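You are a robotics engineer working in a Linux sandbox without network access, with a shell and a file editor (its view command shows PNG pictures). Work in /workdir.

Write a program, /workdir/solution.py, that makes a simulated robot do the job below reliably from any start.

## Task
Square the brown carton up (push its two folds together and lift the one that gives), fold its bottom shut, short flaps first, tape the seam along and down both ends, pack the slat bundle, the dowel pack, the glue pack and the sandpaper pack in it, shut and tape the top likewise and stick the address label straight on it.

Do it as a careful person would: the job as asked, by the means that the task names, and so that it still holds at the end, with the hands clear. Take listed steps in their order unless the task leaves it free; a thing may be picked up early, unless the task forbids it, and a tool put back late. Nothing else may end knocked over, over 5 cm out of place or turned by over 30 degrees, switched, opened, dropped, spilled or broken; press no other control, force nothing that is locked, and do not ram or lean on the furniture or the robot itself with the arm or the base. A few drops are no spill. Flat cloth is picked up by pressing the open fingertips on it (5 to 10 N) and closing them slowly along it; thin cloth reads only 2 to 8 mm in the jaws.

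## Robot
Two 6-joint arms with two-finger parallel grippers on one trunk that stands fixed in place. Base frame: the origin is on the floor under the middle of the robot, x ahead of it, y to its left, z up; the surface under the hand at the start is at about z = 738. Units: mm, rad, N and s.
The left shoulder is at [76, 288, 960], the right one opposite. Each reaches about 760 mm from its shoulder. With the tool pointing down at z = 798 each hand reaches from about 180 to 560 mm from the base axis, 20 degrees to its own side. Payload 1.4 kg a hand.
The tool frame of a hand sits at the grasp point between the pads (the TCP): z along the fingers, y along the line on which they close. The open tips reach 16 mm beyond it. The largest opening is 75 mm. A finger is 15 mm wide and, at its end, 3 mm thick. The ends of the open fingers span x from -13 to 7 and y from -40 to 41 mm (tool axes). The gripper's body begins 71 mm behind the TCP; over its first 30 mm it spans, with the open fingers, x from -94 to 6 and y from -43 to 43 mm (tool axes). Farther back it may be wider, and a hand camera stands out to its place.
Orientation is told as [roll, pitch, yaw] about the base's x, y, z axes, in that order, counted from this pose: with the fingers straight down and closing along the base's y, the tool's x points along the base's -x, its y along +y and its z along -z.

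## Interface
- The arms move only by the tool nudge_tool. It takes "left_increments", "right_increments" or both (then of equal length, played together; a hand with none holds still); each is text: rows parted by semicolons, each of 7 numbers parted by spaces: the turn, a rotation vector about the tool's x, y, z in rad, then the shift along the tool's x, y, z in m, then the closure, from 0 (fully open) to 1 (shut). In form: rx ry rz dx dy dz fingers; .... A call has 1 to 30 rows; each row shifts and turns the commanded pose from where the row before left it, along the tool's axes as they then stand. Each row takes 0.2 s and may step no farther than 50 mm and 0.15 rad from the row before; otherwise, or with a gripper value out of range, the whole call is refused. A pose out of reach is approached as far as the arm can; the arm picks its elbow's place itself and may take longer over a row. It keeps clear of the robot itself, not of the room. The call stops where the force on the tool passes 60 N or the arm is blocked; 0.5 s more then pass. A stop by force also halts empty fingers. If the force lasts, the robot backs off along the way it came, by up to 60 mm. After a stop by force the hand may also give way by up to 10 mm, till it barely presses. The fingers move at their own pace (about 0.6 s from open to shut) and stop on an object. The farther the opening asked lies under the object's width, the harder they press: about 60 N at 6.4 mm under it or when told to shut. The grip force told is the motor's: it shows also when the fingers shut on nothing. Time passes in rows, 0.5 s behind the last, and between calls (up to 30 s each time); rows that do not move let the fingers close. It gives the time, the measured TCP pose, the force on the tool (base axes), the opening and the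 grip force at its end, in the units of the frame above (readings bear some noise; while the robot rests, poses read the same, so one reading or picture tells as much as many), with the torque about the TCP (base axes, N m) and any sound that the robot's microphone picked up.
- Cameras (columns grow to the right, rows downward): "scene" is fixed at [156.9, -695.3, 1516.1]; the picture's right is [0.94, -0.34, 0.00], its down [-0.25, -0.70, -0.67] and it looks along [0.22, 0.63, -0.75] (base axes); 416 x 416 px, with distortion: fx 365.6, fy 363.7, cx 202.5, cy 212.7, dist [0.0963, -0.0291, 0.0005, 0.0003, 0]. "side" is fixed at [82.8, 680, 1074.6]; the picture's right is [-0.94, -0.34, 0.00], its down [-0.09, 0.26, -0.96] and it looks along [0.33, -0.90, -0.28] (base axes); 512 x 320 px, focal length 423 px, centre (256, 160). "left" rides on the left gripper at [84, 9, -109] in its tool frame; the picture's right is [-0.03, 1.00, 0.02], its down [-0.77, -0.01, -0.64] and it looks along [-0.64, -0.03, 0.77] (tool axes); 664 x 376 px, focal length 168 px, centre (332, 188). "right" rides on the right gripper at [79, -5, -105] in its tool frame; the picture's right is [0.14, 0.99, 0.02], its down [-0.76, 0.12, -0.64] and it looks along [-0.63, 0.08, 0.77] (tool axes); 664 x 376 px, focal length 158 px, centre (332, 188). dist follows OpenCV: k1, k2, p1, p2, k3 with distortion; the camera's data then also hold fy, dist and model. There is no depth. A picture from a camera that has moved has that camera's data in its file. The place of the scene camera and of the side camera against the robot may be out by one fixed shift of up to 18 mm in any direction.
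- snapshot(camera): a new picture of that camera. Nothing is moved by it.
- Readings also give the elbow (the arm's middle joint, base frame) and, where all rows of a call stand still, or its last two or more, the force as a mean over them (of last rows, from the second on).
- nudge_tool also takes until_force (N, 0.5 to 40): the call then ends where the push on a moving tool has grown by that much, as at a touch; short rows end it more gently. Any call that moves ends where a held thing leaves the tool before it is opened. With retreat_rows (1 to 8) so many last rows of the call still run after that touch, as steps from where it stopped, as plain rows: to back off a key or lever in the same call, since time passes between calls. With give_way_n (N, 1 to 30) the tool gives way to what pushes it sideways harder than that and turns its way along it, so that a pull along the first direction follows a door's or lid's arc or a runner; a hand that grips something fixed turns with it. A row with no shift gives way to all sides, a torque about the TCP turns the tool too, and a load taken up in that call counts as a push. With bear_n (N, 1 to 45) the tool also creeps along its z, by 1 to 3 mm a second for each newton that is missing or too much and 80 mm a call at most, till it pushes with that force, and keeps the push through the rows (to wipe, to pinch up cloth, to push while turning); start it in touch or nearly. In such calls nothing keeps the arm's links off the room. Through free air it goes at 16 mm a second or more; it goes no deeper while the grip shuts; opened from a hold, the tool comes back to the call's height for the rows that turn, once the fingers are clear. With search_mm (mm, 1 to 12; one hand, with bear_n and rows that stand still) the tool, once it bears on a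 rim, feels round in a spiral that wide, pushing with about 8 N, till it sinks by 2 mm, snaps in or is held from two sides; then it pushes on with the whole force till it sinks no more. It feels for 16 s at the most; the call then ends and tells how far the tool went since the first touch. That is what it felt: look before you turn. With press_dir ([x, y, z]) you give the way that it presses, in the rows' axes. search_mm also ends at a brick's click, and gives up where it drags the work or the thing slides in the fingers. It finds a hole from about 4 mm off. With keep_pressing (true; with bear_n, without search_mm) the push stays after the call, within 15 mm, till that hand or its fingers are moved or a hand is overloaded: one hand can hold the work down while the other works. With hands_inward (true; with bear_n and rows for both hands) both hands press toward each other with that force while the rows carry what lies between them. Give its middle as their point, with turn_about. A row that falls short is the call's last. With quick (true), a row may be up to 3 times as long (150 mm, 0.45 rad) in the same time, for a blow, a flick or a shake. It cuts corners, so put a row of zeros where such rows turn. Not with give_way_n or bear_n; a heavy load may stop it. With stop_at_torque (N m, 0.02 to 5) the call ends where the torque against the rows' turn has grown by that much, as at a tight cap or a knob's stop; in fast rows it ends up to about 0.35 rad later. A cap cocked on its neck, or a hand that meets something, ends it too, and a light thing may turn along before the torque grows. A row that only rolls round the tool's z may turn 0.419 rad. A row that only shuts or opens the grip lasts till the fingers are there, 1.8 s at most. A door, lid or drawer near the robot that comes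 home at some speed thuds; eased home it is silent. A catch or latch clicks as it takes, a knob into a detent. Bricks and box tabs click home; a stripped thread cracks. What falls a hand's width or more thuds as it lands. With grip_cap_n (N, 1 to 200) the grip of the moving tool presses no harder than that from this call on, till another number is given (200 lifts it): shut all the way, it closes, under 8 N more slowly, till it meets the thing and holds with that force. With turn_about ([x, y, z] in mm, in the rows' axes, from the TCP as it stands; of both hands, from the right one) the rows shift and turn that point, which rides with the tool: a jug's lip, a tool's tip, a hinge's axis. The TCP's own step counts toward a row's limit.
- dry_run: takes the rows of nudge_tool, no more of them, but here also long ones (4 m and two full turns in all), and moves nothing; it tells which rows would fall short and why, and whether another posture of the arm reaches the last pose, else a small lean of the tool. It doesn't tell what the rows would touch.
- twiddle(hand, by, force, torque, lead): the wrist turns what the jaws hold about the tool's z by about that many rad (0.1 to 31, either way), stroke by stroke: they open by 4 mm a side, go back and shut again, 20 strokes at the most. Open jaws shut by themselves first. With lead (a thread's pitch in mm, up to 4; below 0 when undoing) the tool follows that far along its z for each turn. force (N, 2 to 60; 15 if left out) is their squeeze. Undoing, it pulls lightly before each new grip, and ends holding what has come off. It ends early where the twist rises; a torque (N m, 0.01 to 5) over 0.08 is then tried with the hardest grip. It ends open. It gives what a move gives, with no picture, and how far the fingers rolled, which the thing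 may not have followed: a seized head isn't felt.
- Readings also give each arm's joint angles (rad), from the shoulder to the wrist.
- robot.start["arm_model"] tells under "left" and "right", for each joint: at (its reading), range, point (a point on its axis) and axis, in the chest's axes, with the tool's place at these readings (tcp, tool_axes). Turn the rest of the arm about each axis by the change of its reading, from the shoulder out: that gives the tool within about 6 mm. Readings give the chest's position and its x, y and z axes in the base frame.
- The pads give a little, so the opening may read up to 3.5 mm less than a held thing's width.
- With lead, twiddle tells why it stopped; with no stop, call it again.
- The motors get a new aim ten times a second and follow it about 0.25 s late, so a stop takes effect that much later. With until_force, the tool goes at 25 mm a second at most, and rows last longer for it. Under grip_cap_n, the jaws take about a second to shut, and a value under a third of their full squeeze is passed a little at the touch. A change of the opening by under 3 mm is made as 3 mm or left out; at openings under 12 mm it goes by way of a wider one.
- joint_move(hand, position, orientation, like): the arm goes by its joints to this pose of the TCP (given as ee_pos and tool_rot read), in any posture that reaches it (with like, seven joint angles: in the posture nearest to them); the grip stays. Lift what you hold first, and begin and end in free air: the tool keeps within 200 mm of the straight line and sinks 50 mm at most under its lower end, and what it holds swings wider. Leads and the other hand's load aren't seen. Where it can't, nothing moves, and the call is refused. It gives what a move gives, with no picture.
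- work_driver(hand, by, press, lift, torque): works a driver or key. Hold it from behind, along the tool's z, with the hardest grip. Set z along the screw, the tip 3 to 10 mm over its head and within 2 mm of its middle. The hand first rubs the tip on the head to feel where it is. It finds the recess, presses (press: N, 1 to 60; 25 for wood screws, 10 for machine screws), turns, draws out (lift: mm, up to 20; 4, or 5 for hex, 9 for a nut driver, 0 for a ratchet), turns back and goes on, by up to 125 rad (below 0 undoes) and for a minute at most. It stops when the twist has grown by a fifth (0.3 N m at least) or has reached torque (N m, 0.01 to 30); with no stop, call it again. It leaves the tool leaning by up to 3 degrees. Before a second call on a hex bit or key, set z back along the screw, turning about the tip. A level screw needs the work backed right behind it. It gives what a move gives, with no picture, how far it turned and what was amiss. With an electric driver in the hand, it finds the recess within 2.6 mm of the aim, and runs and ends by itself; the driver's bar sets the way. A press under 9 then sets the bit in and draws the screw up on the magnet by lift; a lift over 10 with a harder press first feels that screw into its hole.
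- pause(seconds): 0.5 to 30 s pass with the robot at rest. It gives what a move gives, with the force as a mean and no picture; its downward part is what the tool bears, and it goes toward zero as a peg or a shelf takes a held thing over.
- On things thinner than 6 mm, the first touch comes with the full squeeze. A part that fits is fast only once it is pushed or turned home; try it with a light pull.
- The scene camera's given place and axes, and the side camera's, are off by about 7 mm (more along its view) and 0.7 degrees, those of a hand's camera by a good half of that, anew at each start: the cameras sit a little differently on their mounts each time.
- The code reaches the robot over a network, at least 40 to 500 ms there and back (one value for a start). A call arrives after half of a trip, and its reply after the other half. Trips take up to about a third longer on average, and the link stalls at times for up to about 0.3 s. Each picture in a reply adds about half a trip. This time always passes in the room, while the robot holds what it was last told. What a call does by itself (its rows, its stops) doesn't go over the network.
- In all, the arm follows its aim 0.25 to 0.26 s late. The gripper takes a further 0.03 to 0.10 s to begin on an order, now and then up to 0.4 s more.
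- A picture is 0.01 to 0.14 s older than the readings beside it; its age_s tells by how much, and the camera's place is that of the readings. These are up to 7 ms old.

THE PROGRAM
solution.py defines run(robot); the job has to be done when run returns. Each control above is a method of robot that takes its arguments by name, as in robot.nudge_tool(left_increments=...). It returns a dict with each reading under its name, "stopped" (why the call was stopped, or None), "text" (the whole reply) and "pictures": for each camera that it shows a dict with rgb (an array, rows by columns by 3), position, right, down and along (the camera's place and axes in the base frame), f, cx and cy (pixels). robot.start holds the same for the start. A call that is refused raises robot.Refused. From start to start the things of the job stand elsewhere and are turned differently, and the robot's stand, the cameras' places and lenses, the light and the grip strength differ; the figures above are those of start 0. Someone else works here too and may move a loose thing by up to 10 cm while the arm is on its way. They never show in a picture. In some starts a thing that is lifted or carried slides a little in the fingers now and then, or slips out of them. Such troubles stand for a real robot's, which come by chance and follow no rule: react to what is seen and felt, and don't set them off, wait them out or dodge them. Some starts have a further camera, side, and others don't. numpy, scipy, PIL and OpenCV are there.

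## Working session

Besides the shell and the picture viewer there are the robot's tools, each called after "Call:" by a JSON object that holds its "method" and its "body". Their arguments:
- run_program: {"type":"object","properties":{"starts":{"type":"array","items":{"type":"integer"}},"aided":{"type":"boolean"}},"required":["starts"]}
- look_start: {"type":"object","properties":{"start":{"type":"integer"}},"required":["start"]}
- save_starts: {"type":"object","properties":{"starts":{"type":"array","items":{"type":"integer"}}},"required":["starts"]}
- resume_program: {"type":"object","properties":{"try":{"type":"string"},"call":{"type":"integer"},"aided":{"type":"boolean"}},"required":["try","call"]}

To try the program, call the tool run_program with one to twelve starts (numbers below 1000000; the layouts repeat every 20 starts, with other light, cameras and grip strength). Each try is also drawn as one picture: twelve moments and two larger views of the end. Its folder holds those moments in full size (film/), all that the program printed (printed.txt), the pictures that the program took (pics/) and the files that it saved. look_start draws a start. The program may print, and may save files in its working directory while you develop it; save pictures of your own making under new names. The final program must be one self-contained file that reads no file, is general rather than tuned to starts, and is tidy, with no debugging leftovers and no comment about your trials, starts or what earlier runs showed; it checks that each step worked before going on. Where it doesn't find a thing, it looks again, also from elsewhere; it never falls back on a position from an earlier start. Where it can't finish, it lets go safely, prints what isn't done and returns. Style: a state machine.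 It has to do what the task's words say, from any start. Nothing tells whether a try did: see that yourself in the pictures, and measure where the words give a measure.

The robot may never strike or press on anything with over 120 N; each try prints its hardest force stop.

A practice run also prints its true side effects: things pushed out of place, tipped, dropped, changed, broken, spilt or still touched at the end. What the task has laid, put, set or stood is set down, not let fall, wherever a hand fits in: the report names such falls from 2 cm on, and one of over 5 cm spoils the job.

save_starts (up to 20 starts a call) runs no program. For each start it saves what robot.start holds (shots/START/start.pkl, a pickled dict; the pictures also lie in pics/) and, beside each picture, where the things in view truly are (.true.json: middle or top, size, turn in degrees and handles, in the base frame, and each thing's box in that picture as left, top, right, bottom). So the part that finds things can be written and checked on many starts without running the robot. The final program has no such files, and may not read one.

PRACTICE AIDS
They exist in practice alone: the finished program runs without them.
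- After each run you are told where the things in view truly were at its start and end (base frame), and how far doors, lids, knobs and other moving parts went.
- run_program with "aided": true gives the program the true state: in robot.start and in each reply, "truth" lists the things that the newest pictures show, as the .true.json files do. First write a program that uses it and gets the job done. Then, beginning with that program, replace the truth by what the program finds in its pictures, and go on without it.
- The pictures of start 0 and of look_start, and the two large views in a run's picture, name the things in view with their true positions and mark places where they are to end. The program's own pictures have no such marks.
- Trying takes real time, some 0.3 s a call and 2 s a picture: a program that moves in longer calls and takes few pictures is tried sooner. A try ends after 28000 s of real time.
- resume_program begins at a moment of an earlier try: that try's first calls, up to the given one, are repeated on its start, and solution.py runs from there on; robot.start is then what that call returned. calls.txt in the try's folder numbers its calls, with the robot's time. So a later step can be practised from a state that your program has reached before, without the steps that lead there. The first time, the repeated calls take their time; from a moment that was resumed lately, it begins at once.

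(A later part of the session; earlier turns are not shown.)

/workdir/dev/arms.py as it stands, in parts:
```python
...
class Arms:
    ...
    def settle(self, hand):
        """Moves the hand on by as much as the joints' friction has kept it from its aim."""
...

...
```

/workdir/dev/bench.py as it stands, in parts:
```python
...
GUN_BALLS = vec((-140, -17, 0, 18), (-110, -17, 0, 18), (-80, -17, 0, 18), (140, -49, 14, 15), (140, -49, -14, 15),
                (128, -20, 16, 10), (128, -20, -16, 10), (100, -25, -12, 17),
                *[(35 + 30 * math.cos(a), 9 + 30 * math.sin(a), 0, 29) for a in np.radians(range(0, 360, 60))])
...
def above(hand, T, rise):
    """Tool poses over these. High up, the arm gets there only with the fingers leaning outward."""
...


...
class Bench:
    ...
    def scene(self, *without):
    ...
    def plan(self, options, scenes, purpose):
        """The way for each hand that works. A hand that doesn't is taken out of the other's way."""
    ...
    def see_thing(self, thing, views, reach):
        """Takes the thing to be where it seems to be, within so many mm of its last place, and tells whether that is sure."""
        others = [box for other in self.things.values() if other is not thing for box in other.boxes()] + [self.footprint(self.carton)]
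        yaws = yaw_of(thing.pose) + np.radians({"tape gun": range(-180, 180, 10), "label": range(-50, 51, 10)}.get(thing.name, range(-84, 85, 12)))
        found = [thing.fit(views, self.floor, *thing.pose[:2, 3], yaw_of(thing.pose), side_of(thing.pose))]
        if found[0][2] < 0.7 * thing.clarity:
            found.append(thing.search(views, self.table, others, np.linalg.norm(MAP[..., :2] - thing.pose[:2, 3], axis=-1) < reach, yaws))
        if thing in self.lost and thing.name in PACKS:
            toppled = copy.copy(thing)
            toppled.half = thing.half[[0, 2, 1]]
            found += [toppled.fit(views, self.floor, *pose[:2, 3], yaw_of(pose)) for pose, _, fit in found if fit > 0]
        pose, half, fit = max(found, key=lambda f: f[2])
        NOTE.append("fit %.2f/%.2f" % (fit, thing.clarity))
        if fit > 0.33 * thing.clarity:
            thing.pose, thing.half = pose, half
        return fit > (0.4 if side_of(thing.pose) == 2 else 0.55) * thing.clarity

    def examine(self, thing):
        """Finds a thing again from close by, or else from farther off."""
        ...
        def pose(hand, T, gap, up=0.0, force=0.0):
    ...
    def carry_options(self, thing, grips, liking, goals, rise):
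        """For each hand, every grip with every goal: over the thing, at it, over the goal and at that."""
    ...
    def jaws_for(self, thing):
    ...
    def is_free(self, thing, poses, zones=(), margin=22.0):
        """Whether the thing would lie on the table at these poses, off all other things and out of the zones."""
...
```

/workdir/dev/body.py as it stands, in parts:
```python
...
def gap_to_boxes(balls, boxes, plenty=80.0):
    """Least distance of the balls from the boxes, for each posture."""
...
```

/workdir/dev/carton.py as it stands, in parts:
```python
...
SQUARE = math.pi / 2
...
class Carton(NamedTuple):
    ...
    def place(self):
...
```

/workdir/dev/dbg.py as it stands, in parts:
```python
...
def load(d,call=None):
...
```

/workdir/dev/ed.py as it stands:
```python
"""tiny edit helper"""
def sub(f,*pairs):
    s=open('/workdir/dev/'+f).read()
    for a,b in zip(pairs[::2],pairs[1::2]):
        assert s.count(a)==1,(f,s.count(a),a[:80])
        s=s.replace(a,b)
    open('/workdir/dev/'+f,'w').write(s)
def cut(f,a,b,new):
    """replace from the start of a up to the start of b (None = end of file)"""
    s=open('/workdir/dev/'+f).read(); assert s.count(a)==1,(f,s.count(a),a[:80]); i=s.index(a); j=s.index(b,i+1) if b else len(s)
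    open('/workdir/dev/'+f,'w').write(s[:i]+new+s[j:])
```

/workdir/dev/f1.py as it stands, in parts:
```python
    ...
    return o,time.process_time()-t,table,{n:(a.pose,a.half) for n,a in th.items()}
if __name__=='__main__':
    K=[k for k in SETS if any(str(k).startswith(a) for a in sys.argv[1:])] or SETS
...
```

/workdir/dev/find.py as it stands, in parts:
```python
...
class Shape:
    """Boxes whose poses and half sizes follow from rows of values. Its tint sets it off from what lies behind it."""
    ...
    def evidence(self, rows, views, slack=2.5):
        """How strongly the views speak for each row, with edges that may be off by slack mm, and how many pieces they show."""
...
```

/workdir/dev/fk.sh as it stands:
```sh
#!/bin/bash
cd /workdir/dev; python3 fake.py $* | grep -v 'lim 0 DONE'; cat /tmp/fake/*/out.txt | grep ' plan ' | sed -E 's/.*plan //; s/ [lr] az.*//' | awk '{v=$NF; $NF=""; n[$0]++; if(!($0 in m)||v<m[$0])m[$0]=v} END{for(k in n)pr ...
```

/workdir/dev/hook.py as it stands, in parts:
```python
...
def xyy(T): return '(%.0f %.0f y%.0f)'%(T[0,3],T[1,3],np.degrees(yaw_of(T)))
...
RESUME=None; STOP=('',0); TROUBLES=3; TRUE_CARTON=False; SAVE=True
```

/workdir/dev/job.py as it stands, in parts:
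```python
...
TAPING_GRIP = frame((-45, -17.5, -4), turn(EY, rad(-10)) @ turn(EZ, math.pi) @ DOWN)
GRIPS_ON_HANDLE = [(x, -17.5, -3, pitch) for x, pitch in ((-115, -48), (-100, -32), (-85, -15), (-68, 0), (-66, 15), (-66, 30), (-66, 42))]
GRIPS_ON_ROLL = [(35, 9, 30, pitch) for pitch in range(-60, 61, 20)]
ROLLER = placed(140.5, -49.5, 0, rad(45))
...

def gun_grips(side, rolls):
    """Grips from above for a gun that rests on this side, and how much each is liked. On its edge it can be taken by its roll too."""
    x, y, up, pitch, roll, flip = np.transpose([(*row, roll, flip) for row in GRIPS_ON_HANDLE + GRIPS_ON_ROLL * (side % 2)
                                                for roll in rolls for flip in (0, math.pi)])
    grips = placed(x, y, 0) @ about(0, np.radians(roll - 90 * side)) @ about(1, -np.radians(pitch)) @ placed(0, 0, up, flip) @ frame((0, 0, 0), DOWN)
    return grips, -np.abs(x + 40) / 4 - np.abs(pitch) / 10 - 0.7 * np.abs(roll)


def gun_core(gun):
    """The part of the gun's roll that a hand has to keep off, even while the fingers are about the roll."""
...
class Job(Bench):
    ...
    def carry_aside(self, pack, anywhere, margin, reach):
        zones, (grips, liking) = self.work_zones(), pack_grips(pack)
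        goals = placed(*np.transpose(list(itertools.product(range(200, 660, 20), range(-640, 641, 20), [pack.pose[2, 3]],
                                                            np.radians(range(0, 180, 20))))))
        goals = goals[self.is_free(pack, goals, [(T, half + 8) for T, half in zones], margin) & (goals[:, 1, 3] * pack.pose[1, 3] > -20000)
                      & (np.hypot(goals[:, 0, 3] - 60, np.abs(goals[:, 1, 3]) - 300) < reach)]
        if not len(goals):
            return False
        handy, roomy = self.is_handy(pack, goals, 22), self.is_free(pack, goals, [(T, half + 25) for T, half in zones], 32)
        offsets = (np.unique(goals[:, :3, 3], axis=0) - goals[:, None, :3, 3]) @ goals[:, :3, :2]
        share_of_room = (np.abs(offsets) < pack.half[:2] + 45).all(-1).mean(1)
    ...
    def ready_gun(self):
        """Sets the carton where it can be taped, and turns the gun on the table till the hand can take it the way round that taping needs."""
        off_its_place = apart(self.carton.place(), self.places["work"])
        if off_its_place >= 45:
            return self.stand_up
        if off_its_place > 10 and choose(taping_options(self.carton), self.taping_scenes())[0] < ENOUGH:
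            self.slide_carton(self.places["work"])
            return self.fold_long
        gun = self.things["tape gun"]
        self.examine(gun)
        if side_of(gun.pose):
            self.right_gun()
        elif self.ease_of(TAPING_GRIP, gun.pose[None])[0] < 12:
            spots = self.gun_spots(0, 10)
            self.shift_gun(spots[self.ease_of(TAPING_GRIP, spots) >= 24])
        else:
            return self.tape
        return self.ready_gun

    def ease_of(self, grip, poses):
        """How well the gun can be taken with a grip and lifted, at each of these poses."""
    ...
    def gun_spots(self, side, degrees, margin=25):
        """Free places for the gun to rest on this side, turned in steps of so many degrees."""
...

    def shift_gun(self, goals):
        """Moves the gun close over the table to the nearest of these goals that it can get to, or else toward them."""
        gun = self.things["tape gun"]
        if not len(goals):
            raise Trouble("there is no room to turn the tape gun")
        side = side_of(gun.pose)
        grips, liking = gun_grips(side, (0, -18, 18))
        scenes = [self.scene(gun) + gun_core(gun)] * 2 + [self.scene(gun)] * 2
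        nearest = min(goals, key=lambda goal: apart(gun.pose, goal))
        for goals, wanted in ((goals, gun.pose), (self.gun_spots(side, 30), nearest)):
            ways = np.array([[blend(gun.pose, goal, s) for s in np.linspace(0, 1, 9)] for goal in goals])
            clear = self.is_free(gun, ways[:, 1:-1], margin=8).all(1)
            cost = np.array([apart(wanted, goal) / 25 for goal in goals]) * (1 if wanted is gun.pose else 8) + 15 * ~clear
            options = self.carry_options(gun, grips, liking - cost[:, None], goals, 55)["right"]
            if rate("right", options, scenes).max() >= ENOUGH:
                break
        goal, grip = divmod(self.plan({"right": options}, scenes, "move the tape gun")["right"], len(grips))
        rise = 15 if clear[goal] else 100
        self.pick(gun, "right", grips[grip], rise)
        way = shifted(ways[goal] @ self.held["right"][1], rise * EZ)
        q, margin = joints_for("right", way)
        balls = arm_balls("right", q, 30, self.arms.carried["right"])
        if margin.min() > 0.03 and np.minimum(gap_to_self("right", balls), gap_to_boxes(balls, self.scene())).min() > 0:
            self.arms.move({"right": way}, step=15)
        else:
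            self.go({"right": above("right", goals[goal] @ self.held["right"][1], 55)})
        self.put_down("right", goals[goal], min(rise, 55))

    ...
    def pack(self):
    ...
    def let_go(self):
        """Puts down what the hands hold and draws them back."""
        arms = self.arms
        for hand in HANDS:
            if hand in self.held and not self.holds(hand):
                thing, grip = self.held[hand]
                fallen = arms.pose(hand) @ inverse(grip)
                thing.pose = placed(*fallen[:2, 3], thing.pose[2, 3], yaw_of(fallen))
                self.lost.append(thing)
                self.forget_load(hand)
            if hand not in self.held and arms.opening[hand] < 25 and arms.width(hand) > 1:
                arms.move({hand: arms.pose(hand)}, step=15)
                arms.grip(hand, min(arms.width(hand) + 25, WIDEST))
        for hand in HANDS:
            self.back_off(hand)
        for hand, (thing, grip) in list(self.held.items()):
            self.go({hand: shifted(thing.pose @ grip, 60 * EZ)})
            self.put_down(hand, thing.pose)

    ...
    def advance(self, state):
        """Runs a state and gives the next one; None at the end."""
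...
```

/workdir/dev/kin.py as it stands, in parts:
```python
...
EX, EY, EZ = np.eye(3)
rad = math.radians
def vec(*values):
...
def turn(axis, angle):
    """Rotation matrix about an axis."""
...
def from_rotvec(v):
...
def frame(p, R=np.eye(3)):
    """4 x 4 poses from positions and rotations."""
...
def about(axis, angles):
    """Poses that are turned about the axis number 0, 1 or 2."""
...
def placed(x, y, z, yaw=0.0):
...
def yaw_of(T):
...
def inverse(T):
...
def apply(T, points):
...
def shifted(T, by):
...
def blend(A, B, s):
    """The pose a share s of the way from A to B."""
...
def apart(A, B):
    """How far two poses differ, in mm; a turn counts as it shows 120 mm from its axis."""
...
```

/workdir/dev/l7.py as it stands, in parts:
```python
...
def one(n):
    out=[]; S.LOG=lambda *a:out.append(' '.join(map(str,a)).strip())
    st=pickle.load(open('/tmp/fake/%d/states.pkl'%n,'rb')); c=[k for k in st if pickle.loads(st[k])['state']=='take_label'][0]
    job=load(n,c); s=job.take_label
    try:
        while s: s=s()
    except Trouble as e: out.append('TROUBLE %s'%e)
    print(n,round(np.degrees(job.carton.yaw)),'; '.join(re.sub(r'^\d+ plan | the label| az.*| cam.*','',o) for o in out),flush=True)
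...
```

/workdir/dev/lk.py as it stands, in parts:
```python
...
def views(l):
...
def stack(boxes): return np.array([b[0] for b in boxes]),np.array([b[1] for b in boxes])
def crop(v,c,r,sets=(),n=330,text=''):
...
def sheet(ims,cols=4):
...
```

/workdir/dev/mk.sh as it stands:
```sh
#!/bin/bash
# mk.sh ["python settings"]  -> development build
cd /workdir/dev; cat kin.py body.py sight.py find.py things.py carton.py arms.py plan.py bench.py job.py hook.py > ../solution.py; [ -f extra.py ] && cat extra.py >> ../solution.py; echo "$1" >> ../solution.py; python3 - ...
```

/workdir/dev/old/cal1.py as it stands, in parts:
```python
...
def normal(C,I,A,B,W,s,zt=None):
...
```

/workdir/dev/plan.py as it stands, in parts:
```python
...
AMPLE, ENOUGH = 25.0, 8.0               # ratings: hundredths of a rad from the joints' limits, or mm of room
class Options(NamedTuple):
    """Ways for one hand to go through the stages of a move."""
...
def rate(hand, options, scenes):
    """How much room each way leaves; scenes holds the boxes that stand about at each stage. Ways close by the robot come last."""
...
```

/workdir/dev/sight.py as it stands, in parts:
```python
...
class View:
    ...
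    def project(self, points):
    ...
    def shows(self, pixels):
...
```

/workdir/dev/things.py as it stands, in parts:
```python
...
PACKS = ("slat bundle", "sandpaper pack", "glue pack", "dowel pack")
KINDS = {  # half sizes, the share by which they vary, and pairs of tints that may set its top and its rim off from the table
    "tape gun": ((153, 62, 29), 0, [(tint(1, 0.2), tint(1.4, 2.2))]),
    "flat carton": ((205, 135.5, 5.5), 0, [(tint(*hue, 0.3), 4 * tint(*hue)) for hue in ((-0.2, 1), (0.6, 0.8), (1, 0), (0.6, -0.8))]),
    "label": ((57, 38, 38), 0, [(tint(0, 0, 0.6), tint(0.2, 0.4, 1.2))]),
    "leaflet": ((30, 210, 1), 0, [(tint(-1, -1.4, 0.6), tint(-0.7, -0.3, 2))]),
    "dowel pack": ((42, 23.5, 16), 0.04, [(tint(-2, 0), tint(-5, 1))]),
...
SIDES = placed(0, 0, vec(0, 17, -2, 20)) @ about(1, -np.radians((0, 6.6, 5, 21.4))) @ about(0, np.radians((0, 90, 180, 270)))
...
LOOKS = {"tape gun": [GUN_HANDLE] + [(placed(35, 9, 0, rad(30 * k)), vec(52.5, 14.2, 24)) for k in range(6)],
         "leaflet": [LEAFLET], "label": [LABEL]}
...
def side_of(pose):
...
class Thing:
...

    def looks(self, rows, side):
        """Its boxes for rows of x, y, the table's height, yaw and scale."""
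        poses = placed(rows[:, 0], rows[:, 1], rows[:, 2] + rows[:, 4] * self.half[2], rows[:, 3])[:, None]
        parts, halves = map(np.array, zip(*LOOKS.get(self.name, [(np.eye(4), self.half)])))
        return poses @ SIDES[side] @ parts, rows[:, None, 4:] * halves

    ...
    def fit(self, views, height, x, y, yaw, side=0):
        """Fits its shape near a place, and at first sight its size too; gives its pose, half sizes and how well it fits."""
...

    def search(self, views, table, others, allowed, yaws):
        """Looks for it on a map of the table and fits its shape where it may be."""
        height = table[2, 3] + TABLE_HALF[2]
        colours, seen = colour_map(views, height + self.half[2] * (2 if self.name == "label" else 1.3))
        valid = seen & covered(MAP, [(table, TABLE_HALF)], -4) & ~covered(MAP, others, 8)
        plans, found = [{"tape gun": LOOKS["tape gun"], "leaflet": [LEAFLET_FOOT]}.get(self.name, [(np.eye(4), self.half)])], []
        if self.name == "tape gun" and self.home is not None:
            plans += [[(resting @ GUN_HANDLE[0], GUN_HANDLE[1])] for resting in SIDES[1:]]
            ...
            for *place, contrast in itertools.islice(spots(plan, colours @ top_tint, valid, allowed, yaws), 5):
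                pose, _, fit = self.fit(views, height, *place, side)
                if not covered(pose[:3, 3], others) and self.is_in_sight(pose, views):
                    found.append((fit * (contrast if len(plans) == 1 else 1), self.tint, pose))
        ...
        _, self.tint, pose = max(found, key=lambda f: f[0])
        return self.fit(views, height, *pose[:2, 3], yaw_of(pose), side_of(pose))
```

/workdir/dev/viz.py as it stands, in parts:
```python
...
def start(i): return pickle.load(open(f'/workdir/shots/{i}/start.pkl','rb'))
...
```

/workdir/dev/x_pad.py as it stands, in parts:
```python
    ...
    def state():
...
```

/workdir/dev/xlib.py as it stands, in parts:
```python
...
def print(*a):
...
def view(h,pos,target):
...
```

```bash
cd /workdir/dev; grep -n "def from_rotvec" -A3 kin.py; cat > e1.py <<'E'
from ed import *
sub('things.py','''    def search(self, views, table''','''    def fit_propped(self, views, pose):
        """Fits its shape near a pose at any tilt and height, for it may have come to lean on something."""
        parts, halves = map(np.array, zip(*LOOKS.get(self.name, [(np.eye(4), self.half)])))
        poses = lambda rows: frame(rows[:, :3], Rotation.from_rotvec(rows[:, 3:]).as_matrix() @ pose[:3, :3])
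        guesses = [np.r_[pose[:3, 3] + up * EZ, rad(roll) * pose[:3, 0]] for up in (0, 18) for roll in (0, -35, 35)]
        shape = Shape(lambda rows: (poses(rows)[:, None] @ parts, np.tile(halves, (len(rows), 1, 1))), guesses[0], self.tint, 10, self.name in PACKS)
        rows = np.array([shape.settle(guess, (18, 18, 18, 0.25, 0.25, 0.25), views, (6, 4.5, 3, 2, 1.4, 1)) for guess in guesses])
        total, seen = shape.evidence(rows, views, 3.0)
        return max(zip(poses(rows), itertools.repeat(self.half), total / (seen + 8)), key=lambda found: found[2])

    def search(self, views, table''')
E
python3 e1.py; ./mk.sh "TROUBLES=30"; cat > g5.py <<'E'
from lk import *
ims=[]
for run,lo,hi in eval(sys.argv[1]):
    job=load(run); gun=job.things['tape gun']
    for l in looks(run):
        if l.get('name')=='tape gun' and lo<=l['call']<=hi and len(l['views'])>1:
            V=views(l); p=l['prior']; t=time.process_time()
            a=gun.fit(V,job.floor,*p[:2,3],yaw_of(p),side_of(p)); b=gun.fit_propped(V,a[0])
            d=lambda T:'%s z%.0f roll%.0f pitch%.0f'%(xyy(T),T[2,3],np.degrees(math.atan2(T[2,1],T[2,2])),np.degrees(math.asin(T[2,0])))
            print(run[4:],l['call'],d(a[0]),'%.2f'%a[2],'|',d(b[0]),'%.2f'%b[2],l['truth'] and l['truth']['centre'],'%.1fs'%(time.process_time()-t))
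            ims+=[crop(v,b[0][:3,3],190,[([(b[0]@P,h) for P,h in LOOKS['tape gun']],(0,255,0))],n=250,text=str(l['call'])) for v in V]
sheet(ims[:8])
E
python3 g5.py "[('091_start195',1025,1110),('091_start198',795,830),('091_start194',390,425)]"
```

```text
37:def from_rotvec(v):
38-    return cv2.Rodrigues(np.asarray(v, float))[0]
39-
40-
start195 1030 (554 -372 y128) z787 roll90 pitch7 0.47 | (552 -376 y123) z797 roll86 pitch-22 0.52 [557.0, -370.0, 805.0] 0.3s
start195 1036 (554 -364 y129) z787 roll90 pitch7 0.30 | (551 -369 y124) z836 roll56 pitch-3 0.40 [557.0, -370.0, 805.0] 0.3s
start195 1042 (552 -365 y144) z787 roll90 pitch7 0.45 | (561 -362 y156) z792 roll117 pitch-5 0.48 None 0.3s
start195 1050 (565 -356 y143) z787 roll90 pitch7 -0.06 | (559 -371 y132) z793 roll90 pitch-14 0.44 [557.0, -370.0, 805.0] 0.3s
start195 1064 (561 -359 y149) z787 roll90 pitch7 -0.02 | (551 -372 y130) z801 roll103 pitch-18 0.46 [557.0, -370.0, 805.0] 0.3s
start195 1069 (557 -370 y130) z787 roll90 pitch7 0.48 | (557 -371 y128) z796 roll90 pitch-19 0.65 [557.0, -370.0, 805.0] 0.3s
start195 1074 (542 -374 y111) z787 roll90 pitch7 0.02 | (555 -371 y125) z794 roll89 pitch-19 0.42 [557.0, -370.0, 805.0] 0.3s
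start195 1078 (556 -368 y129) z787 roll90 pitch7 0.20 | (558 -370 y127) z796 roll89 pitch-19 0.51 [557.0, -370.0, 805.0] 0.3s
start195 1089 (553 -370 y127) z787 roll90 pitch7 0.23 | (555 -371 y128) z798 roll92 pitch-20 0.44 [557.0, -370.0, 805.0] 0.3s
start195 1093 (554 -365 y129) z787 roll90 pitch7 0.28 | (554 -368 y127) z799 roll91 pitch-20 0.37 [557.0, -370.0, 805.0] 0.3s
start195 1097 (552 -365 y145) z787 roll90 pitch7 0.44 | (562 -361 y156) z791 roll117 pitch-6 0.46 [557.0, -370.0, 805.0] 0.3s
start195 1103 (565 -355 y143) z787 roll90 pitch7 -0.08 | (559 -370 y132) z793 roll90 pitch-14 0.39 [557.0, -370.0, 805.0] 0.3s
start198 800 (491 -375 y93) z764 roll0 pitch0 0.79 | (491 -375 y93) z768 roll-2 pitch1 0.80 [494.0, -376.0, 765.0] 0.3s
start198 814 (491 -377 y92) z764 roll0 pitch0 0.69 | (491 -378 y93) z767 roll-4 pitch2 0.72 [494.0, -376.0, 765.0] 0.3s
start198 828 (491 -377 y92) z764 roll0 pitch0 0.78 | (491 -379 y93) z767 roll1 pitch2 0.81 [494.0, -376.0, 765.0] 0.3s
start194 392 (34 -531 y-54) z765 roll0 pitch0 0.84 | (33 -533 y-52) z762 roll4 pitch4 0.86 [36.0, -530.0, 763.0] 0.3s
start194 399 (34 -530 y-53) z765 roll0 pitch0 0.68 | (35 -531 y-53) z770 roll-4 pitch1 0.73 [36.0, -530.0, 763.0] 0.2s
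start194 409 (33 -530 y-53) z765 roll0 pitch0 0.91 | (32 -530 y-53) z767 roll-2 pitch2 0.93 [36.0, -530.0, 763.0] 0.3s
start194 421 (34 -530 y-53) z765 roll0 pitch0 0.81 | (34 -530 y-54) z767 roll-2 pitch2 0.84 [36.0, -530.0, 763.0] 0.3s
```

View /workdir/pics/z.png

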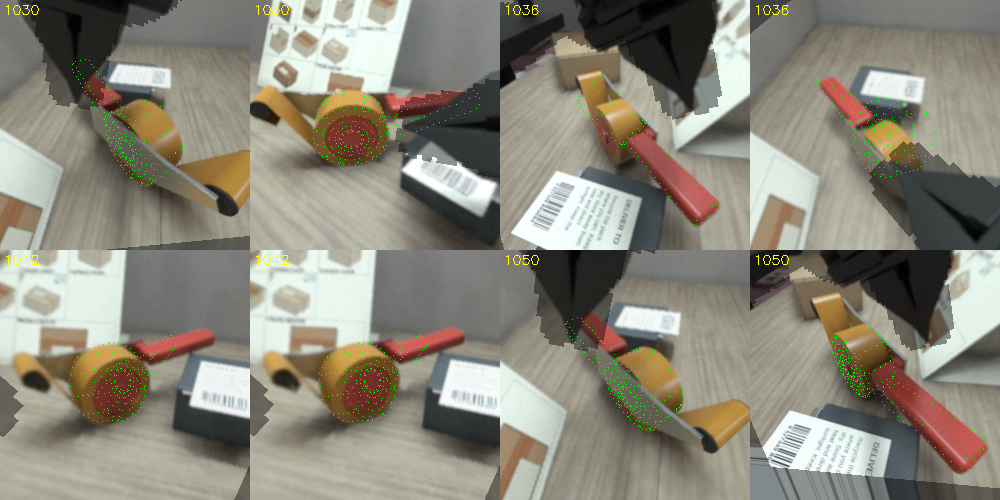

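```bash
cd /workdir/dev; cat > e1.py <<'E'
from ed import *
cut('things.py','    def looks(self, rows, side):','    def search(self, views, table','''    def parts(self):
        """The poses, in its own axes, and the half sizes of the boxes that it looks like."""
        return map(np.array, zip(*LOOKS.get(self.name, [(np.eye(4), self.half)])))

    def is_in_sight(self, pose, views):
        """Whether the views would show each of its parts at this pose."""
        points = vec(*[apply(pose @ part, np.outer((-0.6, 0, 0.6), half * EX)) for part, half in zip(*self.parts())])
        return np.any([view.shows(view.project(points)) for view in views], (0, 2)).all()

    def fit(self, views, height, x, y, yaw, resting=SIDES[0]):
        """Fits its shape near a place, and at first sight its size too; gives its pose, half sizes and how well it fits."""
        size, guess, (parts, halves) = self.half.max(), (x, y, height, yaw, 1), self.parts()
        boxes = lambda rows: (placed(*rows[:, :2].T, rows[:, 2] + rows[:, 4] * self.half[2], rows[:, 3])[:, None] @ resting @ parts,
                              rows[:, None, 4:] * halves)
        shape = Shape(boxes, guess, self.tint, 10 if size < 200 else 16, self.name in PACKS)
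        spread = 8 + size / 12, 8 + size / 12, 1.5, 0.03 + 10 / size, 0 if self.clarity else KINDS[self.name][1]
        values = shape.settle(guess, spread, views, (4.5, 3, 2, 1.4, 1))
        x, y, _, yaw, scale = values
        total, seen = shape.evidence([values], views, 3.0)[:, 0]
        return placed(x, y, height + scale * self.half[2], yaw) @ resting, scale * self.half, total / (seen + 8) * (abs(scale - 1) < 0.12)

    def resting(self, height):
        """Its tilt, and how far it is raised over a table of this height."""
        return inverse(placed(*self.pose[:2, 3], height + self.half[2], yaw_of(self.pose))) @ self.pose

    def fit_propped(self, views, pose):
        """Fits its shape near a pose at any tilt and height, for it may have come to lean on something."""
        (parts, halves), is_pack = self.parts(), self.name in PACKS
        spine = np.eye(4) if is_pack else placed(35, 9, 0, rad(12))
        poses = lambda rows: shifted(pose @ spine @ about(2, rows[:, 5]) @ about(1, rows[:, 4]) @ about(0, rows[:, 3]) @ inverse(spine), rows[:, :3])
        guesses = [vec(0, 0, up, rad(roll), 0, 0) for up in (0, 20) for roll in ((0, -30, 30) if is_pack else range(0, 360, 30))]
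        shape = Shape(lambda rows: (poses(rows)[:, None] @ parts, np.tile(halves, (len(rows), 1, 1))), guesses[0], self.tint, 10, is_pack)
        rows = np.array([shape.settle(guess, (18, 18, 18, 0.25, 0.25, 0.25), views, (6, 4.5, 3, 2, 1.4, 1)) for guess in guesses])
        total, seen = shape.evidence(rows, views, 3.0)
        return max(zip(poses(rows), itertools.repeat(self.half), total / (seen + 8)), key=lambda found: found[2])

''')
sub('things.py','self.fit(views, height, *place, side)','self.fit(views, height, *place, SIDES[side])','yaw_of(pose), side_of(pose))','yaw_of(pose), SIDES[side_of(pose)])')
sub('bench.py','yaw_of(thing.pose), side_of(thing.pose))]','yaw_of(thing.pose), thing.resting(self.floor))]',
'''        pose, half, fit = max(found, key=lambda f: f[2])
''','''        pose, half, fit = max(found, key=lambda f: f[2])
        may_have_fallen = thing in self.lost or thing.name == "tape gun" and thing.home is not None
        if may_have_fallen and len(views) > 1 and 0 < fit < 0.75 * thing.clarity:
            propped = thing.fit_propped(views, pose)
            if propped[2] > max(fit + 0.12, 0.6 * thing.clarity):
                pose, half, fit = propped
''')
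sub('job.py','range(-640, 641, 20), [pack.pose[2, 3]],','range(-640, 641, 20), [self.floor + pack.half[2]],',
 'placed(*fallen[:2, 3], thing.pose[2, 3], yaw_of(fallen))','placed(*fallen[:2, 3], self.floor + thing.half[2], yaw_of(fallen))')
E
python3 e1.py; ./mk.sh "TROUBLES=30"; sed -i 's/yaw_of(p),side_of(p))/yaw_of(p),SIDES[side_of(p)])/' g5.py; python3 g5.py "[('091_start195',1025,1110),('091_start198',795,815),('091_start194',390,400)]"; grep -l "TROUBLE.* tape .*left the tool" /workdir/runs/0[789]*/out.txt | tr '\n' ' '
```

```text
start195 1030 (554 -372 y128) z787 roll90 pitch7 0.47 | (553 -373 y127) z802 roll-92 pitch-3 0.68 [557.0, -370.0, 805.0] 1.0s
start195 1036 (554 -364 y129) z787 roll90 pitch7 0.30 | (554 -368 y127) z803 roll-91 pitch-2 0.83 [557.0, -370.0, 805.0] 1.0s
start195 1042 (552 -365 y144) z787 roll90 pitch7 0.45 | (557 -368 y125) z801 roll-84 pitch-3 0.86 None 1.1s
start195 1050 (565 -356 y143) z787 roll90 pitch7 -0.06 | (554 -372 y128) z804 roll-91 pitch-1 0.75 [557.0, -370.0, 805.0] 1.1s
start195 1064 (561 -359 y149) z787 roll90 pitch7 -0.02 | (554 -368 y127) z803 roll-90 pitch-2 0.85 [557.0, -370.0, 805.0] 1.1s
start195 1069 (557 -370 y130) z787 roll90 pitch7 0.48 | (557 -372 y128) z803 roll-90 pitch-1 0.92 [557.0, -370.0, 805.0] 1.2s
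start195 1074 (542 -374 y111) z787 roll90 pitch7 0.02 | (555 -368 y127) z802 roll-90 pitch-2 0.74 [557.0, -370.0, 805.0] 1.2s
start195 1078 (556 -368 y129) z787 roll90 pitch7 0.20 | (557 -370 y127) z804 roll-91 pitch-1 0.74 [557.0, -370.0, 805.0] 1.2s
start195 1089 (553 -370 y127) z787 roll90 pitch7 0.23 | (553 -370 y127) z805 roll-87 pitch-3 0.59 [557.0, -370.0, 805.0] 1.1s
start195 1093 (554 -365 y129) z787 roll90 pitch7 0.28 | (554 -368 y127) z803 roll-90 pitch-2 0.86 [557.0, -370.0, 805.0] 1.0s
start195 1097 (552 -365 y145) z787 roll90 pitch7 0.44 | (555 -367 y120) z802 roll-38 pitch-5 0.87 [557.0, -370.0, 805.0] 1.1s
start195 1103 (565 -355 y143) z787 roll90 pitch7 -0.08 | (555 -371 y127) z804 roll-91 pitch-2 0.76 [557.0, -370.0, 805.0] 1.1s
start198 800 (491 -375 y93) z764 roll0 pitch0 0.79 | (491 -375 y93) z768 roll-3 pitch1 0.80 [494.0, -376.0, 765.0] 1.1s
start198 814 (491 -377 y92) z764 roll0 pitch0 0.69 | (491 -378 y93) z767 roll-4 pitch2 0.72 [494.0, -376.0, 765.0] 1.1s
start194 392 (34 -531 y-54) z765 roll0 pitch0 0.84 | (33 -533 y-52) z762 roll4 pitch5 0.86 [36.0, -530.0, 763.0] 1.0s
start194 399 (34 -530 y-53) z765 roll0 pitch0 0.68 | (35 -531 y-53) z769 roll-4 pitch2 0.73 [36.0, -530.0, 763.0] 0.9s
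/workdir/runs/071_start86/out.txt /workdir/runs/071_start89/out.txt /workdir/runs/073_start118/out.txt /workdir/runs/083_start128/out.txt /workdir/runs/087_start152/out.txt /workdir/runs/089_start163/out.txt /workdir/runs/089_start165/out.txt /workdir/runs/091_start190/out.txt /workdir/runs/091_start195/out.txt /workdir/runs/091_start198/out.txt 
```

```bash
cd /workdir/dev; cat > g6.py <<'E'
from lk import *
d=lambda T:'%s z%.0f r%.0f p%.0f'%(xyy(T),T[2,3],np.degrees(math.atan2(T[2,1],T[2,2])),np.degrees(math.asin(T[2,0])))
for f in sorted(glob.glob('/workdir/runs/0[789]*/looks.pkl')):
    run=f.split('/')[-2]; t=open(f[:-9]+'out.txt').read()
    if 'start195' in run or not ('left the tool' in t or 'turn the tape gun over' in t or 'clings' in t): continue
    calls=[int(c) for c in re.findall(r'TROUBLE (\d+) [^\n]*(?:left the tool|clings)',t)]
    try: job=load(run)
    except Exception as e: continue
    for l in looks(run):
        if l.get('who')!='thing' or len(l['views'])<2 or not l['truth'] or l['name']=='label': continue
        th=job.things[l['name']]; tr=l['truth']; gun=th.name=='tape gun'
        if not(any(0<l['call']-c<22 for c in calls) and not gun or gun and side_of(l['prior'])): continue
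        p=l['prior']; th.half=l['half']; V=views(l)
        if not gun: p=placed(*tr['centre'],rad(tr['yaw']))
        elif np.linalg.norm(p[:2,3]-tr['centre'][:2])>15: continue
        a=th.fit(V,job.floor,*p[:2,3],yaw_of(p),SIDES[side_of(p)])
        if a[2]>.75*th.clarity: continue
        b=th.fit_propped(V,a[0]); print(run,l['call'],th.name[:4],d(a[0]),'%.2f'%(a[2]/th.clarity),'|',d(b[0]),'%.2f'%(b[2]/th.clarity),tr['centre'],'TAKEN'*int(b[2]>max(a[2]+.12,.6*th.clarity)))
E
timeout 550 python3 g6.py
```

```text
071_start95 638 glue (548 320 y-101) z760 r0 p0 0.72 | (549 319 y-100) z755 r1 p-1 0.76 [548.0, 319.0, 759.0] 
074_start118 475 tape (454 -490 y110) z763 r180 p5 0.64 | (454 -490 y110) z765 r177 p3 0.72 [455.0, -490.0, 763.0] 
079_start10 230 tape (432 -342 y-29) z778 r90 p7 0.20 | (438 -332 y-32) z764 r-0 p2 0.96 [439.0, -329.0, 763.0] TAKEN
079_start10 293 tape (415 -343 y-36) z778 r90 p7 -0.05 | (438 -331 y-31) z764 r1 p2 0.96 [439.0, -328.0, 763.0] TAKEN
079_start12 182 tape (551 -384 y-24) z777 r90 p7 0.06 | (555 -370 y-29) z759 r2 p0 1.05 [554.0, -369.0, 760.0] TAKEN
079_start12 273 tape (558 -262 y19) z758 r180 p5 0.53 | (558 -264 y-6) z761 r2 p1 1.14 [556.0, -265.0, 760.0] TAKEN
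079_start18 163 tape (449 -473 y-52) z782 r90 p7 -0.31 | (437 -479 y-60) z766 r3 p1 0.68 [428.0, -502.0, 765.0] TAKEN
079_start18 284 tape (420 -490 y-48) z782 r90 p7 -0.23 | (439 -465 y-37) z765 r-2 p2 0.95 [439.0, -462.0, 765.0] TAKEN
079_start18 305 tape (429 -472 y-32) z782 r90 p7 -0.01 | (433 -459 y-29) z759 r4 p8 0.75 [432.0, -453.0, 765.0] TAKEN
079_start18 326 tape (450 -441 y-45) z782 r90 p7 -0.33 | (435 -473 y-25) z765 r-1 p1 0.98 [435.0, -471.0, 765.0] TAKEN
079_start18 368 tape (431 -467 y-25) z782 r90 p7 -0.02 | (443 -455 y-28) z766 r-0 p2 1.04 [444.0, -455.0, 765.0] TAKEN
087_start144 132 glue (570 134 y-90) z755 r0 p0 0.60 | (575 135 y-91) z754 r-66 p0 0.86 [564.0, 134.0, 756.0] TAKEN
```

```bash
cd /workdir/dev; cat > e1.py <<'E'
from ed import *
cut('things.py','    def fit_propped(','    def search(self, views, table','''    def fit_propped(self, views, pose):
        """Fits the tape gun near a pose at any tilt and height, for it may have come to stand on its roll or lean on something."""
        (parts, halves), spine = self.parts(), placed(35, 9, 0, rad(12))
        poses = lambda rows: shifted(pose @ spine @ about(2, rows[:, 5]) @ about(1, rows[:, 4]) @ about(0, rows[:, 3]) @ inverse(spine), rows[:, :3])
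        guesses = [vec(0, 0, up, rad(roll), 0, 0) for up in (0, 20) for roll in range(0, 360, 30)]
        shape = Shape(lambda rows: (poses(rows)[:, None] @ parts, np.tile(halves, (len(rows), 1, 1))), guesses[0], self.tint, 10, False)
        rows = np.array([shape.settle(guess, (18, 18, 18, 0.25, 0.25, 0.25), views, (6, 4.5, 3, 2, 1.4, 1)) for guess in guesses])
        total, seen = shape.evidence(rows, views, 3.0)
        return max(zip(poses(rows), total / (seen + 8)), key=lambda found: found[1])

''')
sub('bench.py','''        may_have_fallen = thing in self.lost or thing.name == "tape gun" and thing.home is not None
        if may_have_fallen and len(views) > 1 and 0 < fit < 0.75 * thing.clarity:
            propped = thing.fit_propped(views, pose)
            if propped[2] > max(fit + 0.12, 0.6 * thing.clarity):
                pose, half, fit = propped
''','''        if thing.name == "tape gun" and thing.home is not None and len(views) > 1 and 0 < fit < 0.75 * thing.clarity:
            propped = thing.fit_propped(views, pose)
            if propped[1] > max(fit + 0.12, 0.6 * thing.clarity):
                pose, fit = propped
''')
sub('job.py','''GRIPS_ON_ROLL = ''','''GRIPS_TO_DRAG = [(x, -17.5, -3, pitch) for x in (-90, -115, -138) for pitch in range(-30, 46, 15)]
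GRIPS_ON_ROLL = ''',
'def gun_grips(side, rolls):','def gun_grips(side, rolls, rows=GRIPS_ON_HANDLE):','for row in GRIPS_ON_HANDLE + GRIPS_ON_ROLL * (side % 2)\n                                                for roll in rolls','for row in rows + GRIPS_ON_ROLL * (side % 2) for roll in rolls',
'''        elif self.ease_of(TAPING_GRIP, gun.pose[None])[0] < 12:''','''        elif self.ease_of(TAPING_GRIP, gun.pose[None])[0] < 12 or apart(gun.resting(self.floor), SIDES[0]) > 3:''')
cut('job.py','''        side = side_of(gun.pose)
        grips, liking = gun_grips(side, (0, -18, 18))''','''        goal, grip = divmod(self.plan({"right": options}, scenes, "move the tape gun")''','''        side = side_of(gun.pose)
        grips, liking = self.grips_on_gun(*gun_grips(side, (0, -15, 15, -28, 28), GRIPS_ON_HANDLE + GRIPS_TO_DRAG))
        scenes = [self.scene(gun) + gun_core(gun)] * 2 + [self.scene(gun)] * 2
        nearest = min(goals, key=lambda goal: apart(gun.pose, goal))
        for goals, wanted in ((goals, gun.pose), (self.gun_spots(side, 30), nearest), (self.spots_near_gun(), nearest)):
            ways = np.array([[blend(gun.pose, goal, s) for s in np.linspace(0, 1, 13)] for goal in goals]).reshape(-1, 13, 4, 4)
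            gaps = self.room_round_gun(ways)
            clear = (gaps > np.minimum(gaps[:, :1] - 3, 8)).all(1)
            cost = np.array([apart(wanted, goal) / 25 for goal in goals]) * (1 if wanted is gun.pose else 8)
            options = self.carry_options(gun, grips, liking - cost[:, None] + np.outer(~clear, 2 * liking - 15), goals, 55)["right"]
            if len(goals) and rate("right", options, scenes).max() >= ENOUGH:
                break
''')
sub('job.py','''    def shift_gun(self, goals):''','''    def spots_near_gun(self):
        """Places a short way off at which the gun has more room than now."""
        gun = self.things["tape gun"]
        steps = [turn(EZ, rad(heading)) @ (length * EX) for heading in range(0, 360, 20) for length in (60, 120)]
        spots = np.array([placed(*(gun.pose[:3, 3] + step)[:2], self.floor + gun.half[2], yaw_of(gun.pose) + rad(turned))
                          for step in steps for turned in (0, -25, 25)]) @ SIDES[side_of(gun.pose)]
        return spots[self.is_free(gun, spots, margin=15)]

    def room_round_gun(self, poses):
        """How far the gun is from the other things at each of these poses."""
        balls = np.tile(GUN_BALLS, (poses.size // 16, 1, 1))
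        balls[..., :3] = (poses[..., None, :3, :] @ np.c_[GUN_BALLS[:, :3], np.ones(len(GUN_BALLS))][..., None]).reshape(len(balls), -1, 3)
        return gap_to_boxes(balls, self.scene(self.things["tape gun"])[1:], 10.0).reshape(poses.shape[:-2])

    def grips_on_gun(self, grips, liking):
        """The best of these grips by which the gun can be taken where it is, and how much each is liked."""
        gun = self.things["tape gun"]
        options = Options(np.stack([above("right", gun.pose @ grips, 55), gun.pose @ grips], 1), self.jaws_for(gun) - 8, liking=liking)
        scores = rate("right", options, [self.scene(gun) + gun_core(gun)] * 2)
        best = np.argsort(-scores)[:np.clip((scores >= ENOUGH).sum(), 1, 40)]
        return grips[best], liking[best]

    def shift_gun(self, goals):''')
E
python3 e1.py; ./mk.sh "TROUBLES=30"; grep -n "^def apply" -A3 kin.py; cat > g4.py <<'E'
"""fake test of recovering the gun: g4.py "[layouts]" n"""
from dbg import *
from multiprocessing import Pool
def one(a):
    lay,k=a
    st=pickle.load(open('/tmp/fake/%d/states.pkl'%lay,'rb')); cs=[c for c in sorted(st) if pickle.loads(st[c])['state']=='tape']
    job=load(lay,cs[k%4]); gun=job.things['tape gun']; gun.home=gun.home if gun.home is not None else gun.pose; rng=np.random.default_rng(k+100*lay); out=[]; S.LOG=lambda *a:out.append(' '.join(map(str,a))); S.print=lambda *a:None
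    lean=S.leaning; S.leaning=lambda h,T,*a,**k:T
    side=rng.choice([0,0,0,2,2,3,1,4]); rest=SIDES[side] if side<4 else placed(0,0,33)@about(0,-SQUARE); end=apply(job.carton.place(),(260,0,0))
    while True:
        c=gun.pose[:2,3]+rng.uniform(0,1)*(end[:2]-gun.pose[:2,3])+rng.normal(size=2)*60
        p=placed(*c,gun.pose[2,3],rng.uniform(-3.1,3.1) if rng.random()<.3 else rad(rng.uniform(20,150)))@rest
        if job.is_free(gun,p,margin=0): break
    gun.pose=p; state=job.ready_gun; job.visits.clear(); job.setbacks.clear(); t=time.process_time(); seq=[]
    try:
        while state==job.ready_gun and len(seq)<8: state=job.advance(state); seq.append('%d%s'%(side_of(gun.pose),xyy(gun.pose)))
    except Exception: out.append('CRASH '+traceback.format_exc()[-400:])
    bad=[o[:400] for o in out if 'TROUBLE' in o or 'CRASH' in o]
    if bad or state!=job.tape or len(sys.argv)>3: print(lay,k,side,xyy(p),'>',*seq[:-1],state.__name__,'%.0fs'%(time.process_time()-t),[re.sub(r'.*gun( over)? (\d+).*',r'\2',o) for o in out if ' plan ' in o],*bad,'lim%d'%sum('!!' in o for o in out),flush=True)
    return len(seq)-1
if __name__=='__main__': print(Counter(Pool(2,maxtasksperchild=1).map(one,[(l,k) for l in eval(sys.argv[1]) for k in eval(sys.argv[2])],1)))
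E
time timeout 550 python3 g4.py "range(20)" "range(3)" | cut -c1-260
```

```text
75:def apply(T, points):
76-    return np.asarray(points, float) @ T[:3, :3].T + T[:3, 3]
77-
78-
14 1 1 (404 -244 y-131) > 1(320 -260 y139) 1(360 -340 y39) 1(360 -340 y39) 1(360 -340 y39) 1(360 -340 y39) 1(360 -340 y39) 1(360 -340 y39) ready_gun 7s ['145', '115', '165', '165', '165', '165', '165', '165'] lim0
Counter({0: 17, 2: 16, 1: 14, 3: 12, 7: 1})
real	1m28.530s
user	2m39.752s
sys	0m5.153s
```

```bash
cd /workdir/dev; grep -n "RESUME" -B1 -A3 hook.py | cut -c1-240; grep -n "STOP" hook.py | cut -c1-200
```

```text
131-    FAKE=type(robot).__name__=='Fake'; r=Proxy(robot); states={}; Dev.looks=[]
132:    if RESUME:
133:        d=pickle.loads(pickle.load(open(RESUME[0]+'/states.pkl','rb'))[RESUME[1]]); r.start=d['arms']['reading']; job=Dev(r); a=job.arms; a.__dict__.update(d.pop('arms')); job.__dict__.update(d); r.n=RESUME[1]
134-        job.things={n:Thing(n) for n in d['things']}
135-        for n,t in job.things.items(): t.__dict__.update(d['things'][n])
136:        job.packed=[job.things[n] for n in d['packed']]; job.carton=job.last_seen=Carton(*d['carton']); job.setbacks.clear(); job.visits.clear(); state=getattr(job,RESUME[2] or job.state)
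137-        if FAKE: robot.T=dict(a.command); robot.start.update(a.reading)
138-        gun=job.things['tape gun']
139-        if gun.home is None: gun.home=d.get('gun_home')
140:        if RESUME[3:]:
141:            r.n=RESUME[3]; a.reading=robot.start; a.command['right']=a.read_pose('right'); a.rests['right']=1; a.opening={'right':0,'left':75.}
142-            if np.linalg.norm((a.command['left']-a.read_pose('left'))[:3,3])>15: a.command['left']=a.read_pose('left'); a.rests['left']=1
143-            a.aimed={h:a.pose(h) for h in HANDS}; job.held={'right':(gun,TAPING_GRIP)}; job.interrupted=job.tape; state=job.recover
144-    else: job=Dev(r); state=job.survey
--
159-    if SAVE and not FAKE: pickle.dump(Dev.looks,open('looks.pkl','wb'))
160:RESUME=None; STOP=('',0); TROUBLES=3; TRUE_CARTON=False; SAVE=True
151:            if n==STOP[0] and job.strips>=STOP[1] or max(job.setbacks.values(),default=0)>=TROUBLES or job.visits[n]>(30 if n in("stand_up","recover") else 15): LOG('STOP',n); break
160:RESUME=None; STOP=('',0); TROUBLES=3; TRUE_CARTON=False; SAVE=True
```

```bash
cd /workdir/dev; python3 - <<'E'
from ed import *
sub('hook.py','''    if RESUME:
''','''    global RESUME
    if isinstance(RESUME,list): RESUME=min(RESUME,key=lambda R:np.abs(np.subtract(pickle.loads(pickle.load(open(R[0]+'/states.pkl','rb'))[R[1]])['arms']['reading']['right_ee_pos'],robot.start['right_ee_pos'])).max())
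    if RESUME:
''')
E
./mk.sh "TROUBLES=30"; python3 smoke.py | tail -1 | cut -c1-100; timeout 500 ./fk.sh 2 14 | cut -c1-200; ./mk.sh "RESUME=[('/workdir/runs/091_start195',1024,'ready_gun'),('/workdir/runs/091_start198',794,'ready_gun'),('/workdir/runs/091_start194',388,'ready_gun')]"
```

```text
071_start93 slat 93; recove 3; sand 4; glue 85; dowe 2; lay_ou 2; lay_ou 2; square 3; square 3; stan
crease a flap 160/14; push it along 228/13; fold the flaps 180/10; pin the label 20/26; pack the slat bundle 99/32; tape the seam 80/17; take the label 20/20; move the slat bundle 100/30; pack the glu
```

Call:
{"method": "resume_program", "body": {"try": "091_start195", "call": 1024, "aided": true}}

```text
start 195: the program ran to its end; ended at 2333 s after 151 calls; force stops 0; side effects: none; picture: runs/092_start195/film.png
truly, at the start (base frame, mm): brown carton middle [359.0, -124.0, 743.0], turned -95.0 degrees; slat bundle middle [432.0, 63.0, 753.0], turned 157.0 degrees; brown carton inside top [314.0, -120.0, 829.0], turned -95.0 degrees; dowel pack middle [409.0, 261.0, 758.0], turned -146.0 degrees; glue pack middle [562.0, 162.0, 759.0], turned -159.0 degrees; sandpaper pack middle [557.0, -165.0, 754.0], turned 106.0 degrees; address label middle [516.0, -497.0, 816.0], turned -103.0 degrees; brown carton front bottom flap middle [265.0, -116.0, 743.0], turned to 0.0 degrees (shut 90.0, open 0.0); brown carton back bottom flap middle [249.0, -285.0, 753.0], turned to 0.0 degrees (shut 90.0, open 0.0); brown carton left bottom flap middle [272.0, -81.0, 750.0], turned to 0.0 degrees (shut 90.0, open 0.0); brown carton back wall middle [343.0, -293.0, 753.0], turned to 178.0 degrees (shut 90.0, open 0.0); brown carton left wall middle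 [362.0, -89.0, 750.0], turned to 2.0 degrees (shut 90.0, open 0.0); brown carton right bottom flap middle [250.0, -320.0, 746.0], turned to -0.0 degrees (shut 90.0, open 0.0); brown carton right wall middle [340.0, -329.0, 746.0], turned to 2.0 degrees (shut 90.0, open 0.0); brown carton front top flap middle [452.0, -133.0, 743.0], turned to 0.0 degrees (shut 90.0, open 0.0); brown carton left top flap middle [451.0, -97.0, 750.0], turned to 0.0 degrees (shut 90.0, open 0.0)
truly, at the end (base frame, mm): brown carton middle [457.0, 52.0, 793.0], turned -64.0 degrees; slat bundle middle [412.0, 22.0, 760.0], turned -66.0 degrees; brown carton inside top [379.0, 14.0, 749.0], turned -64.0 degrees; dowel pack middle [337.0, 14.0, 787.0], turned 114.0 degrees; glue pack middle [403.0, 36.0, 790.0], turned -68.0 degrees; sandpaper pack middle [354.0, -22.0, 760.0], turned 114.0 degrees; address label middle [341.0, 3.0, 846.0], turned 24.0 degrees; red tape gun middle [297.0, -519.0, 770.0], turned 27.0 degrees; label feeder middle [542.0, -503.0, 778.0], turned -104.0 degrees; brown carton left wall middle [326.0, 124.0, 793.0], turned to 89.9 degrees (shut 90.0, open 0.0); brown carton left top flap middle [344.0, 85.0, 840.0], turned to 89.9 degrees (shut 90.0, open 0.0); brown carton right wall middle [431.0, -96.0, 793.0], turned to 89.9 degrees (shut 90.0, open 0.0); brown carton right top flap middle [413.0, -57.0, 840.0], turned to 89.9 degrees (shut 90.0, open 0.0)
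truly, parts that move: brown carton front bottom flap turns from 90 (shut) to 0 (open) degrees: 0 at the start, -3.3 to 90.3 on the way, 90 at the end; brown carton back bottom flap turns from 90 (shut) to 0 (open) degrees: 0 at the start, -21.3 to 90.3 on the way, 90 at the end; brown carton left bottom flap turns from 90 (shut) to 0 (open) degrees: 0 at the start, -0.5 to 153.5 on the way, 89.7 at the end; brown carton back wall turns from 90 (shut) to 0 (open) degrees: 178 at the start, 45 to 178 on the way, 90.1 at the end; brown carton left wall turns from 90 (shut) to 0 (open) degrees: 2 at the start, 2 to 135 on the way, 89.9 at the end; brown carton right bottom flap turns from 90 (shut) to 0 (open) degrees: -0 at the start, -0.3 to 154.9 on the way, 89.7 at the end; brown carton right wall turns from 90 (shut) to 0 (open) degrees: 2 at the start, 2 to 135 on the way, 89.9 at the end; brown carton front top flap turns from 90 (shut) to 0 (open) degrees: 0 at the start, -3.2 to 90.3 on the way, 90.2 at the end
```

Call:
{"method": "resume_program", "body": {"try": "091_start198", "call": 794, "aided": true}}

```text
start 198: the program ran to its end; ended at 2051 s after 205 calls; force stops 0; side effects: none; picture: runs/093_start198/film.png
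truly, at the start (base frame, mm): brown carton middle [313.0, -82.0, 738.0], turned -69.0 degrees; slat bundle middle [371.0, 151.0, 747.0], turned -11.0 degrees; brown carton inside top [271.0, -98.0, 824.0], turned -69.0 degrees; dowel pack middle [588.0, 211.0, 752.0], turned 19.0 degrees; glue pack middle [579.0, -119.0, 753.0], turned 175.0 degrees; sandpaper pack middle [370.0, 251.0, 748.0], turned -121.0 degrees; address label middle [584.0, -389.0, 811.0], turned -97.0 degrees; brown carton back wall middle [375.0, -240.0, 747.0], turned to 178.0 degrees (shut 90.0, open 0.0); brown carton back bottom flap middle [288.0, -274.0, 747.0], turned to 0.0 degrees (shut 90.0, open 0.0); brown carton back top flap middle [462.0, -206.0, 747.0], turned to 0.0 degrees (shut 90.0, open 0.0); brown carton right top flap middle [471.0, -240.0, 741.0], turned to -0.0 degrees (shut 90.0, open 0.0); brown carton front bottom flap middle [226.0, -116.0, 738.0], turned to 0.0 degrees (shut 90.0, open 0.0); brown carton left wall middle [300.0, -49.0, 744.0], turned to 2.0 degrees (shut 90.0, open 0.0); brown carton front top flap middle [400.0, -48.0, 738.0], turned to 0.0 degrees (shut 90.0, open 0.0); brown carton left bottom flap middle [216.0, -82.0, 744.0], turned to 0.0 degrees (shut 90.0, open 0.0); brown carton left top flap middle [384.0, -16.0, 744.0], turned to 0.0 degrees (shut 90.0, open 0.0)
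truly, at the end (base frame, mm): brown carton middle [454.0, 28.0, 788.0], turned -63.0 degrees; slat bundle middle [399.0, 5.0, 755.0], turned 115.0 degrees; brown carton inside top [376.0, -11.0, 744.0], turned -63.0 degrees; dowel pack middle [332.0, -19.0, 783.0], turned 115.0 degrees; glue pack middle [400.0, 1.0, 784.0], turned 117.0 degrees; sandpaper pack middle [331.0, -7.0, 755.0], turned -67.0 degrees; address label middle [333.0, -27.0, 841.0], turned 26.0 degrees; red tape gun middle [330.0, -499.0, 765.0], turned 14.0 degrees; label feeder middle [610.0, -393.0, 773.0], turned -98.0 degrees; brown carton right top flap middle [411.0, -81.0, 835.0], turned to 89.9 degrees (shut 90.0, open 0.0); brown carton right wall middle [431.0, -120.0, 788.0], turned to 89.9 degrees (shut 90.0, open 0.0); brown carton left wall middle [321.0, 97.0, 788.0], turned to 89.9 degrees (shut 90.0, open 0.0); brown carton left top flap middle [341.0, 59.0, 835.0], turned to 89.9 degrees (shut 90.0, open 0.0)
truly, parts that move: brown carton back wall turns from 90 (shut) to 0 (open) degrees: 178 at the start, 45 to 178 on the way, 90.1 at the end; brown carton back bottom flap turns from 90 (shut) to 0 (open) degrees: 0 at the start, -17.9 to 90.3 on the way, 90 at the end; brown carton back top flap turns from 90 (shut) to 0 (open) degrees: 0 at the start, -20.4 to 90.3 on the way, 90.2 at the end; brown carton right top flap turns from 90 (shut) to 0 (open) degrees: -0 at the start, -0 to 111.7 on the way, 89.9 at the end; brown carton front bottom flap turns from 90 (shut) to 0 (open) degrees: 0 at the start, -0.6 to 90.3 on the way, 90 at the end; brown carton left wall turns from 90 (shut) to 0 (open) degrees: 2 at the start, 2 to 135 on the way, 89.9 at the end; brown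 carton front top flap turns from 90 (shut) to 0 (open) degrees: 0 at the start, -0.1 to 90.3 on the way, 90.1 at the end; brown carton left bottom flap turns from 90 (shut) to 0 (open) degrees: 0 at the start, -1.6 to 144.4 on the way, 89.7 at the end
```

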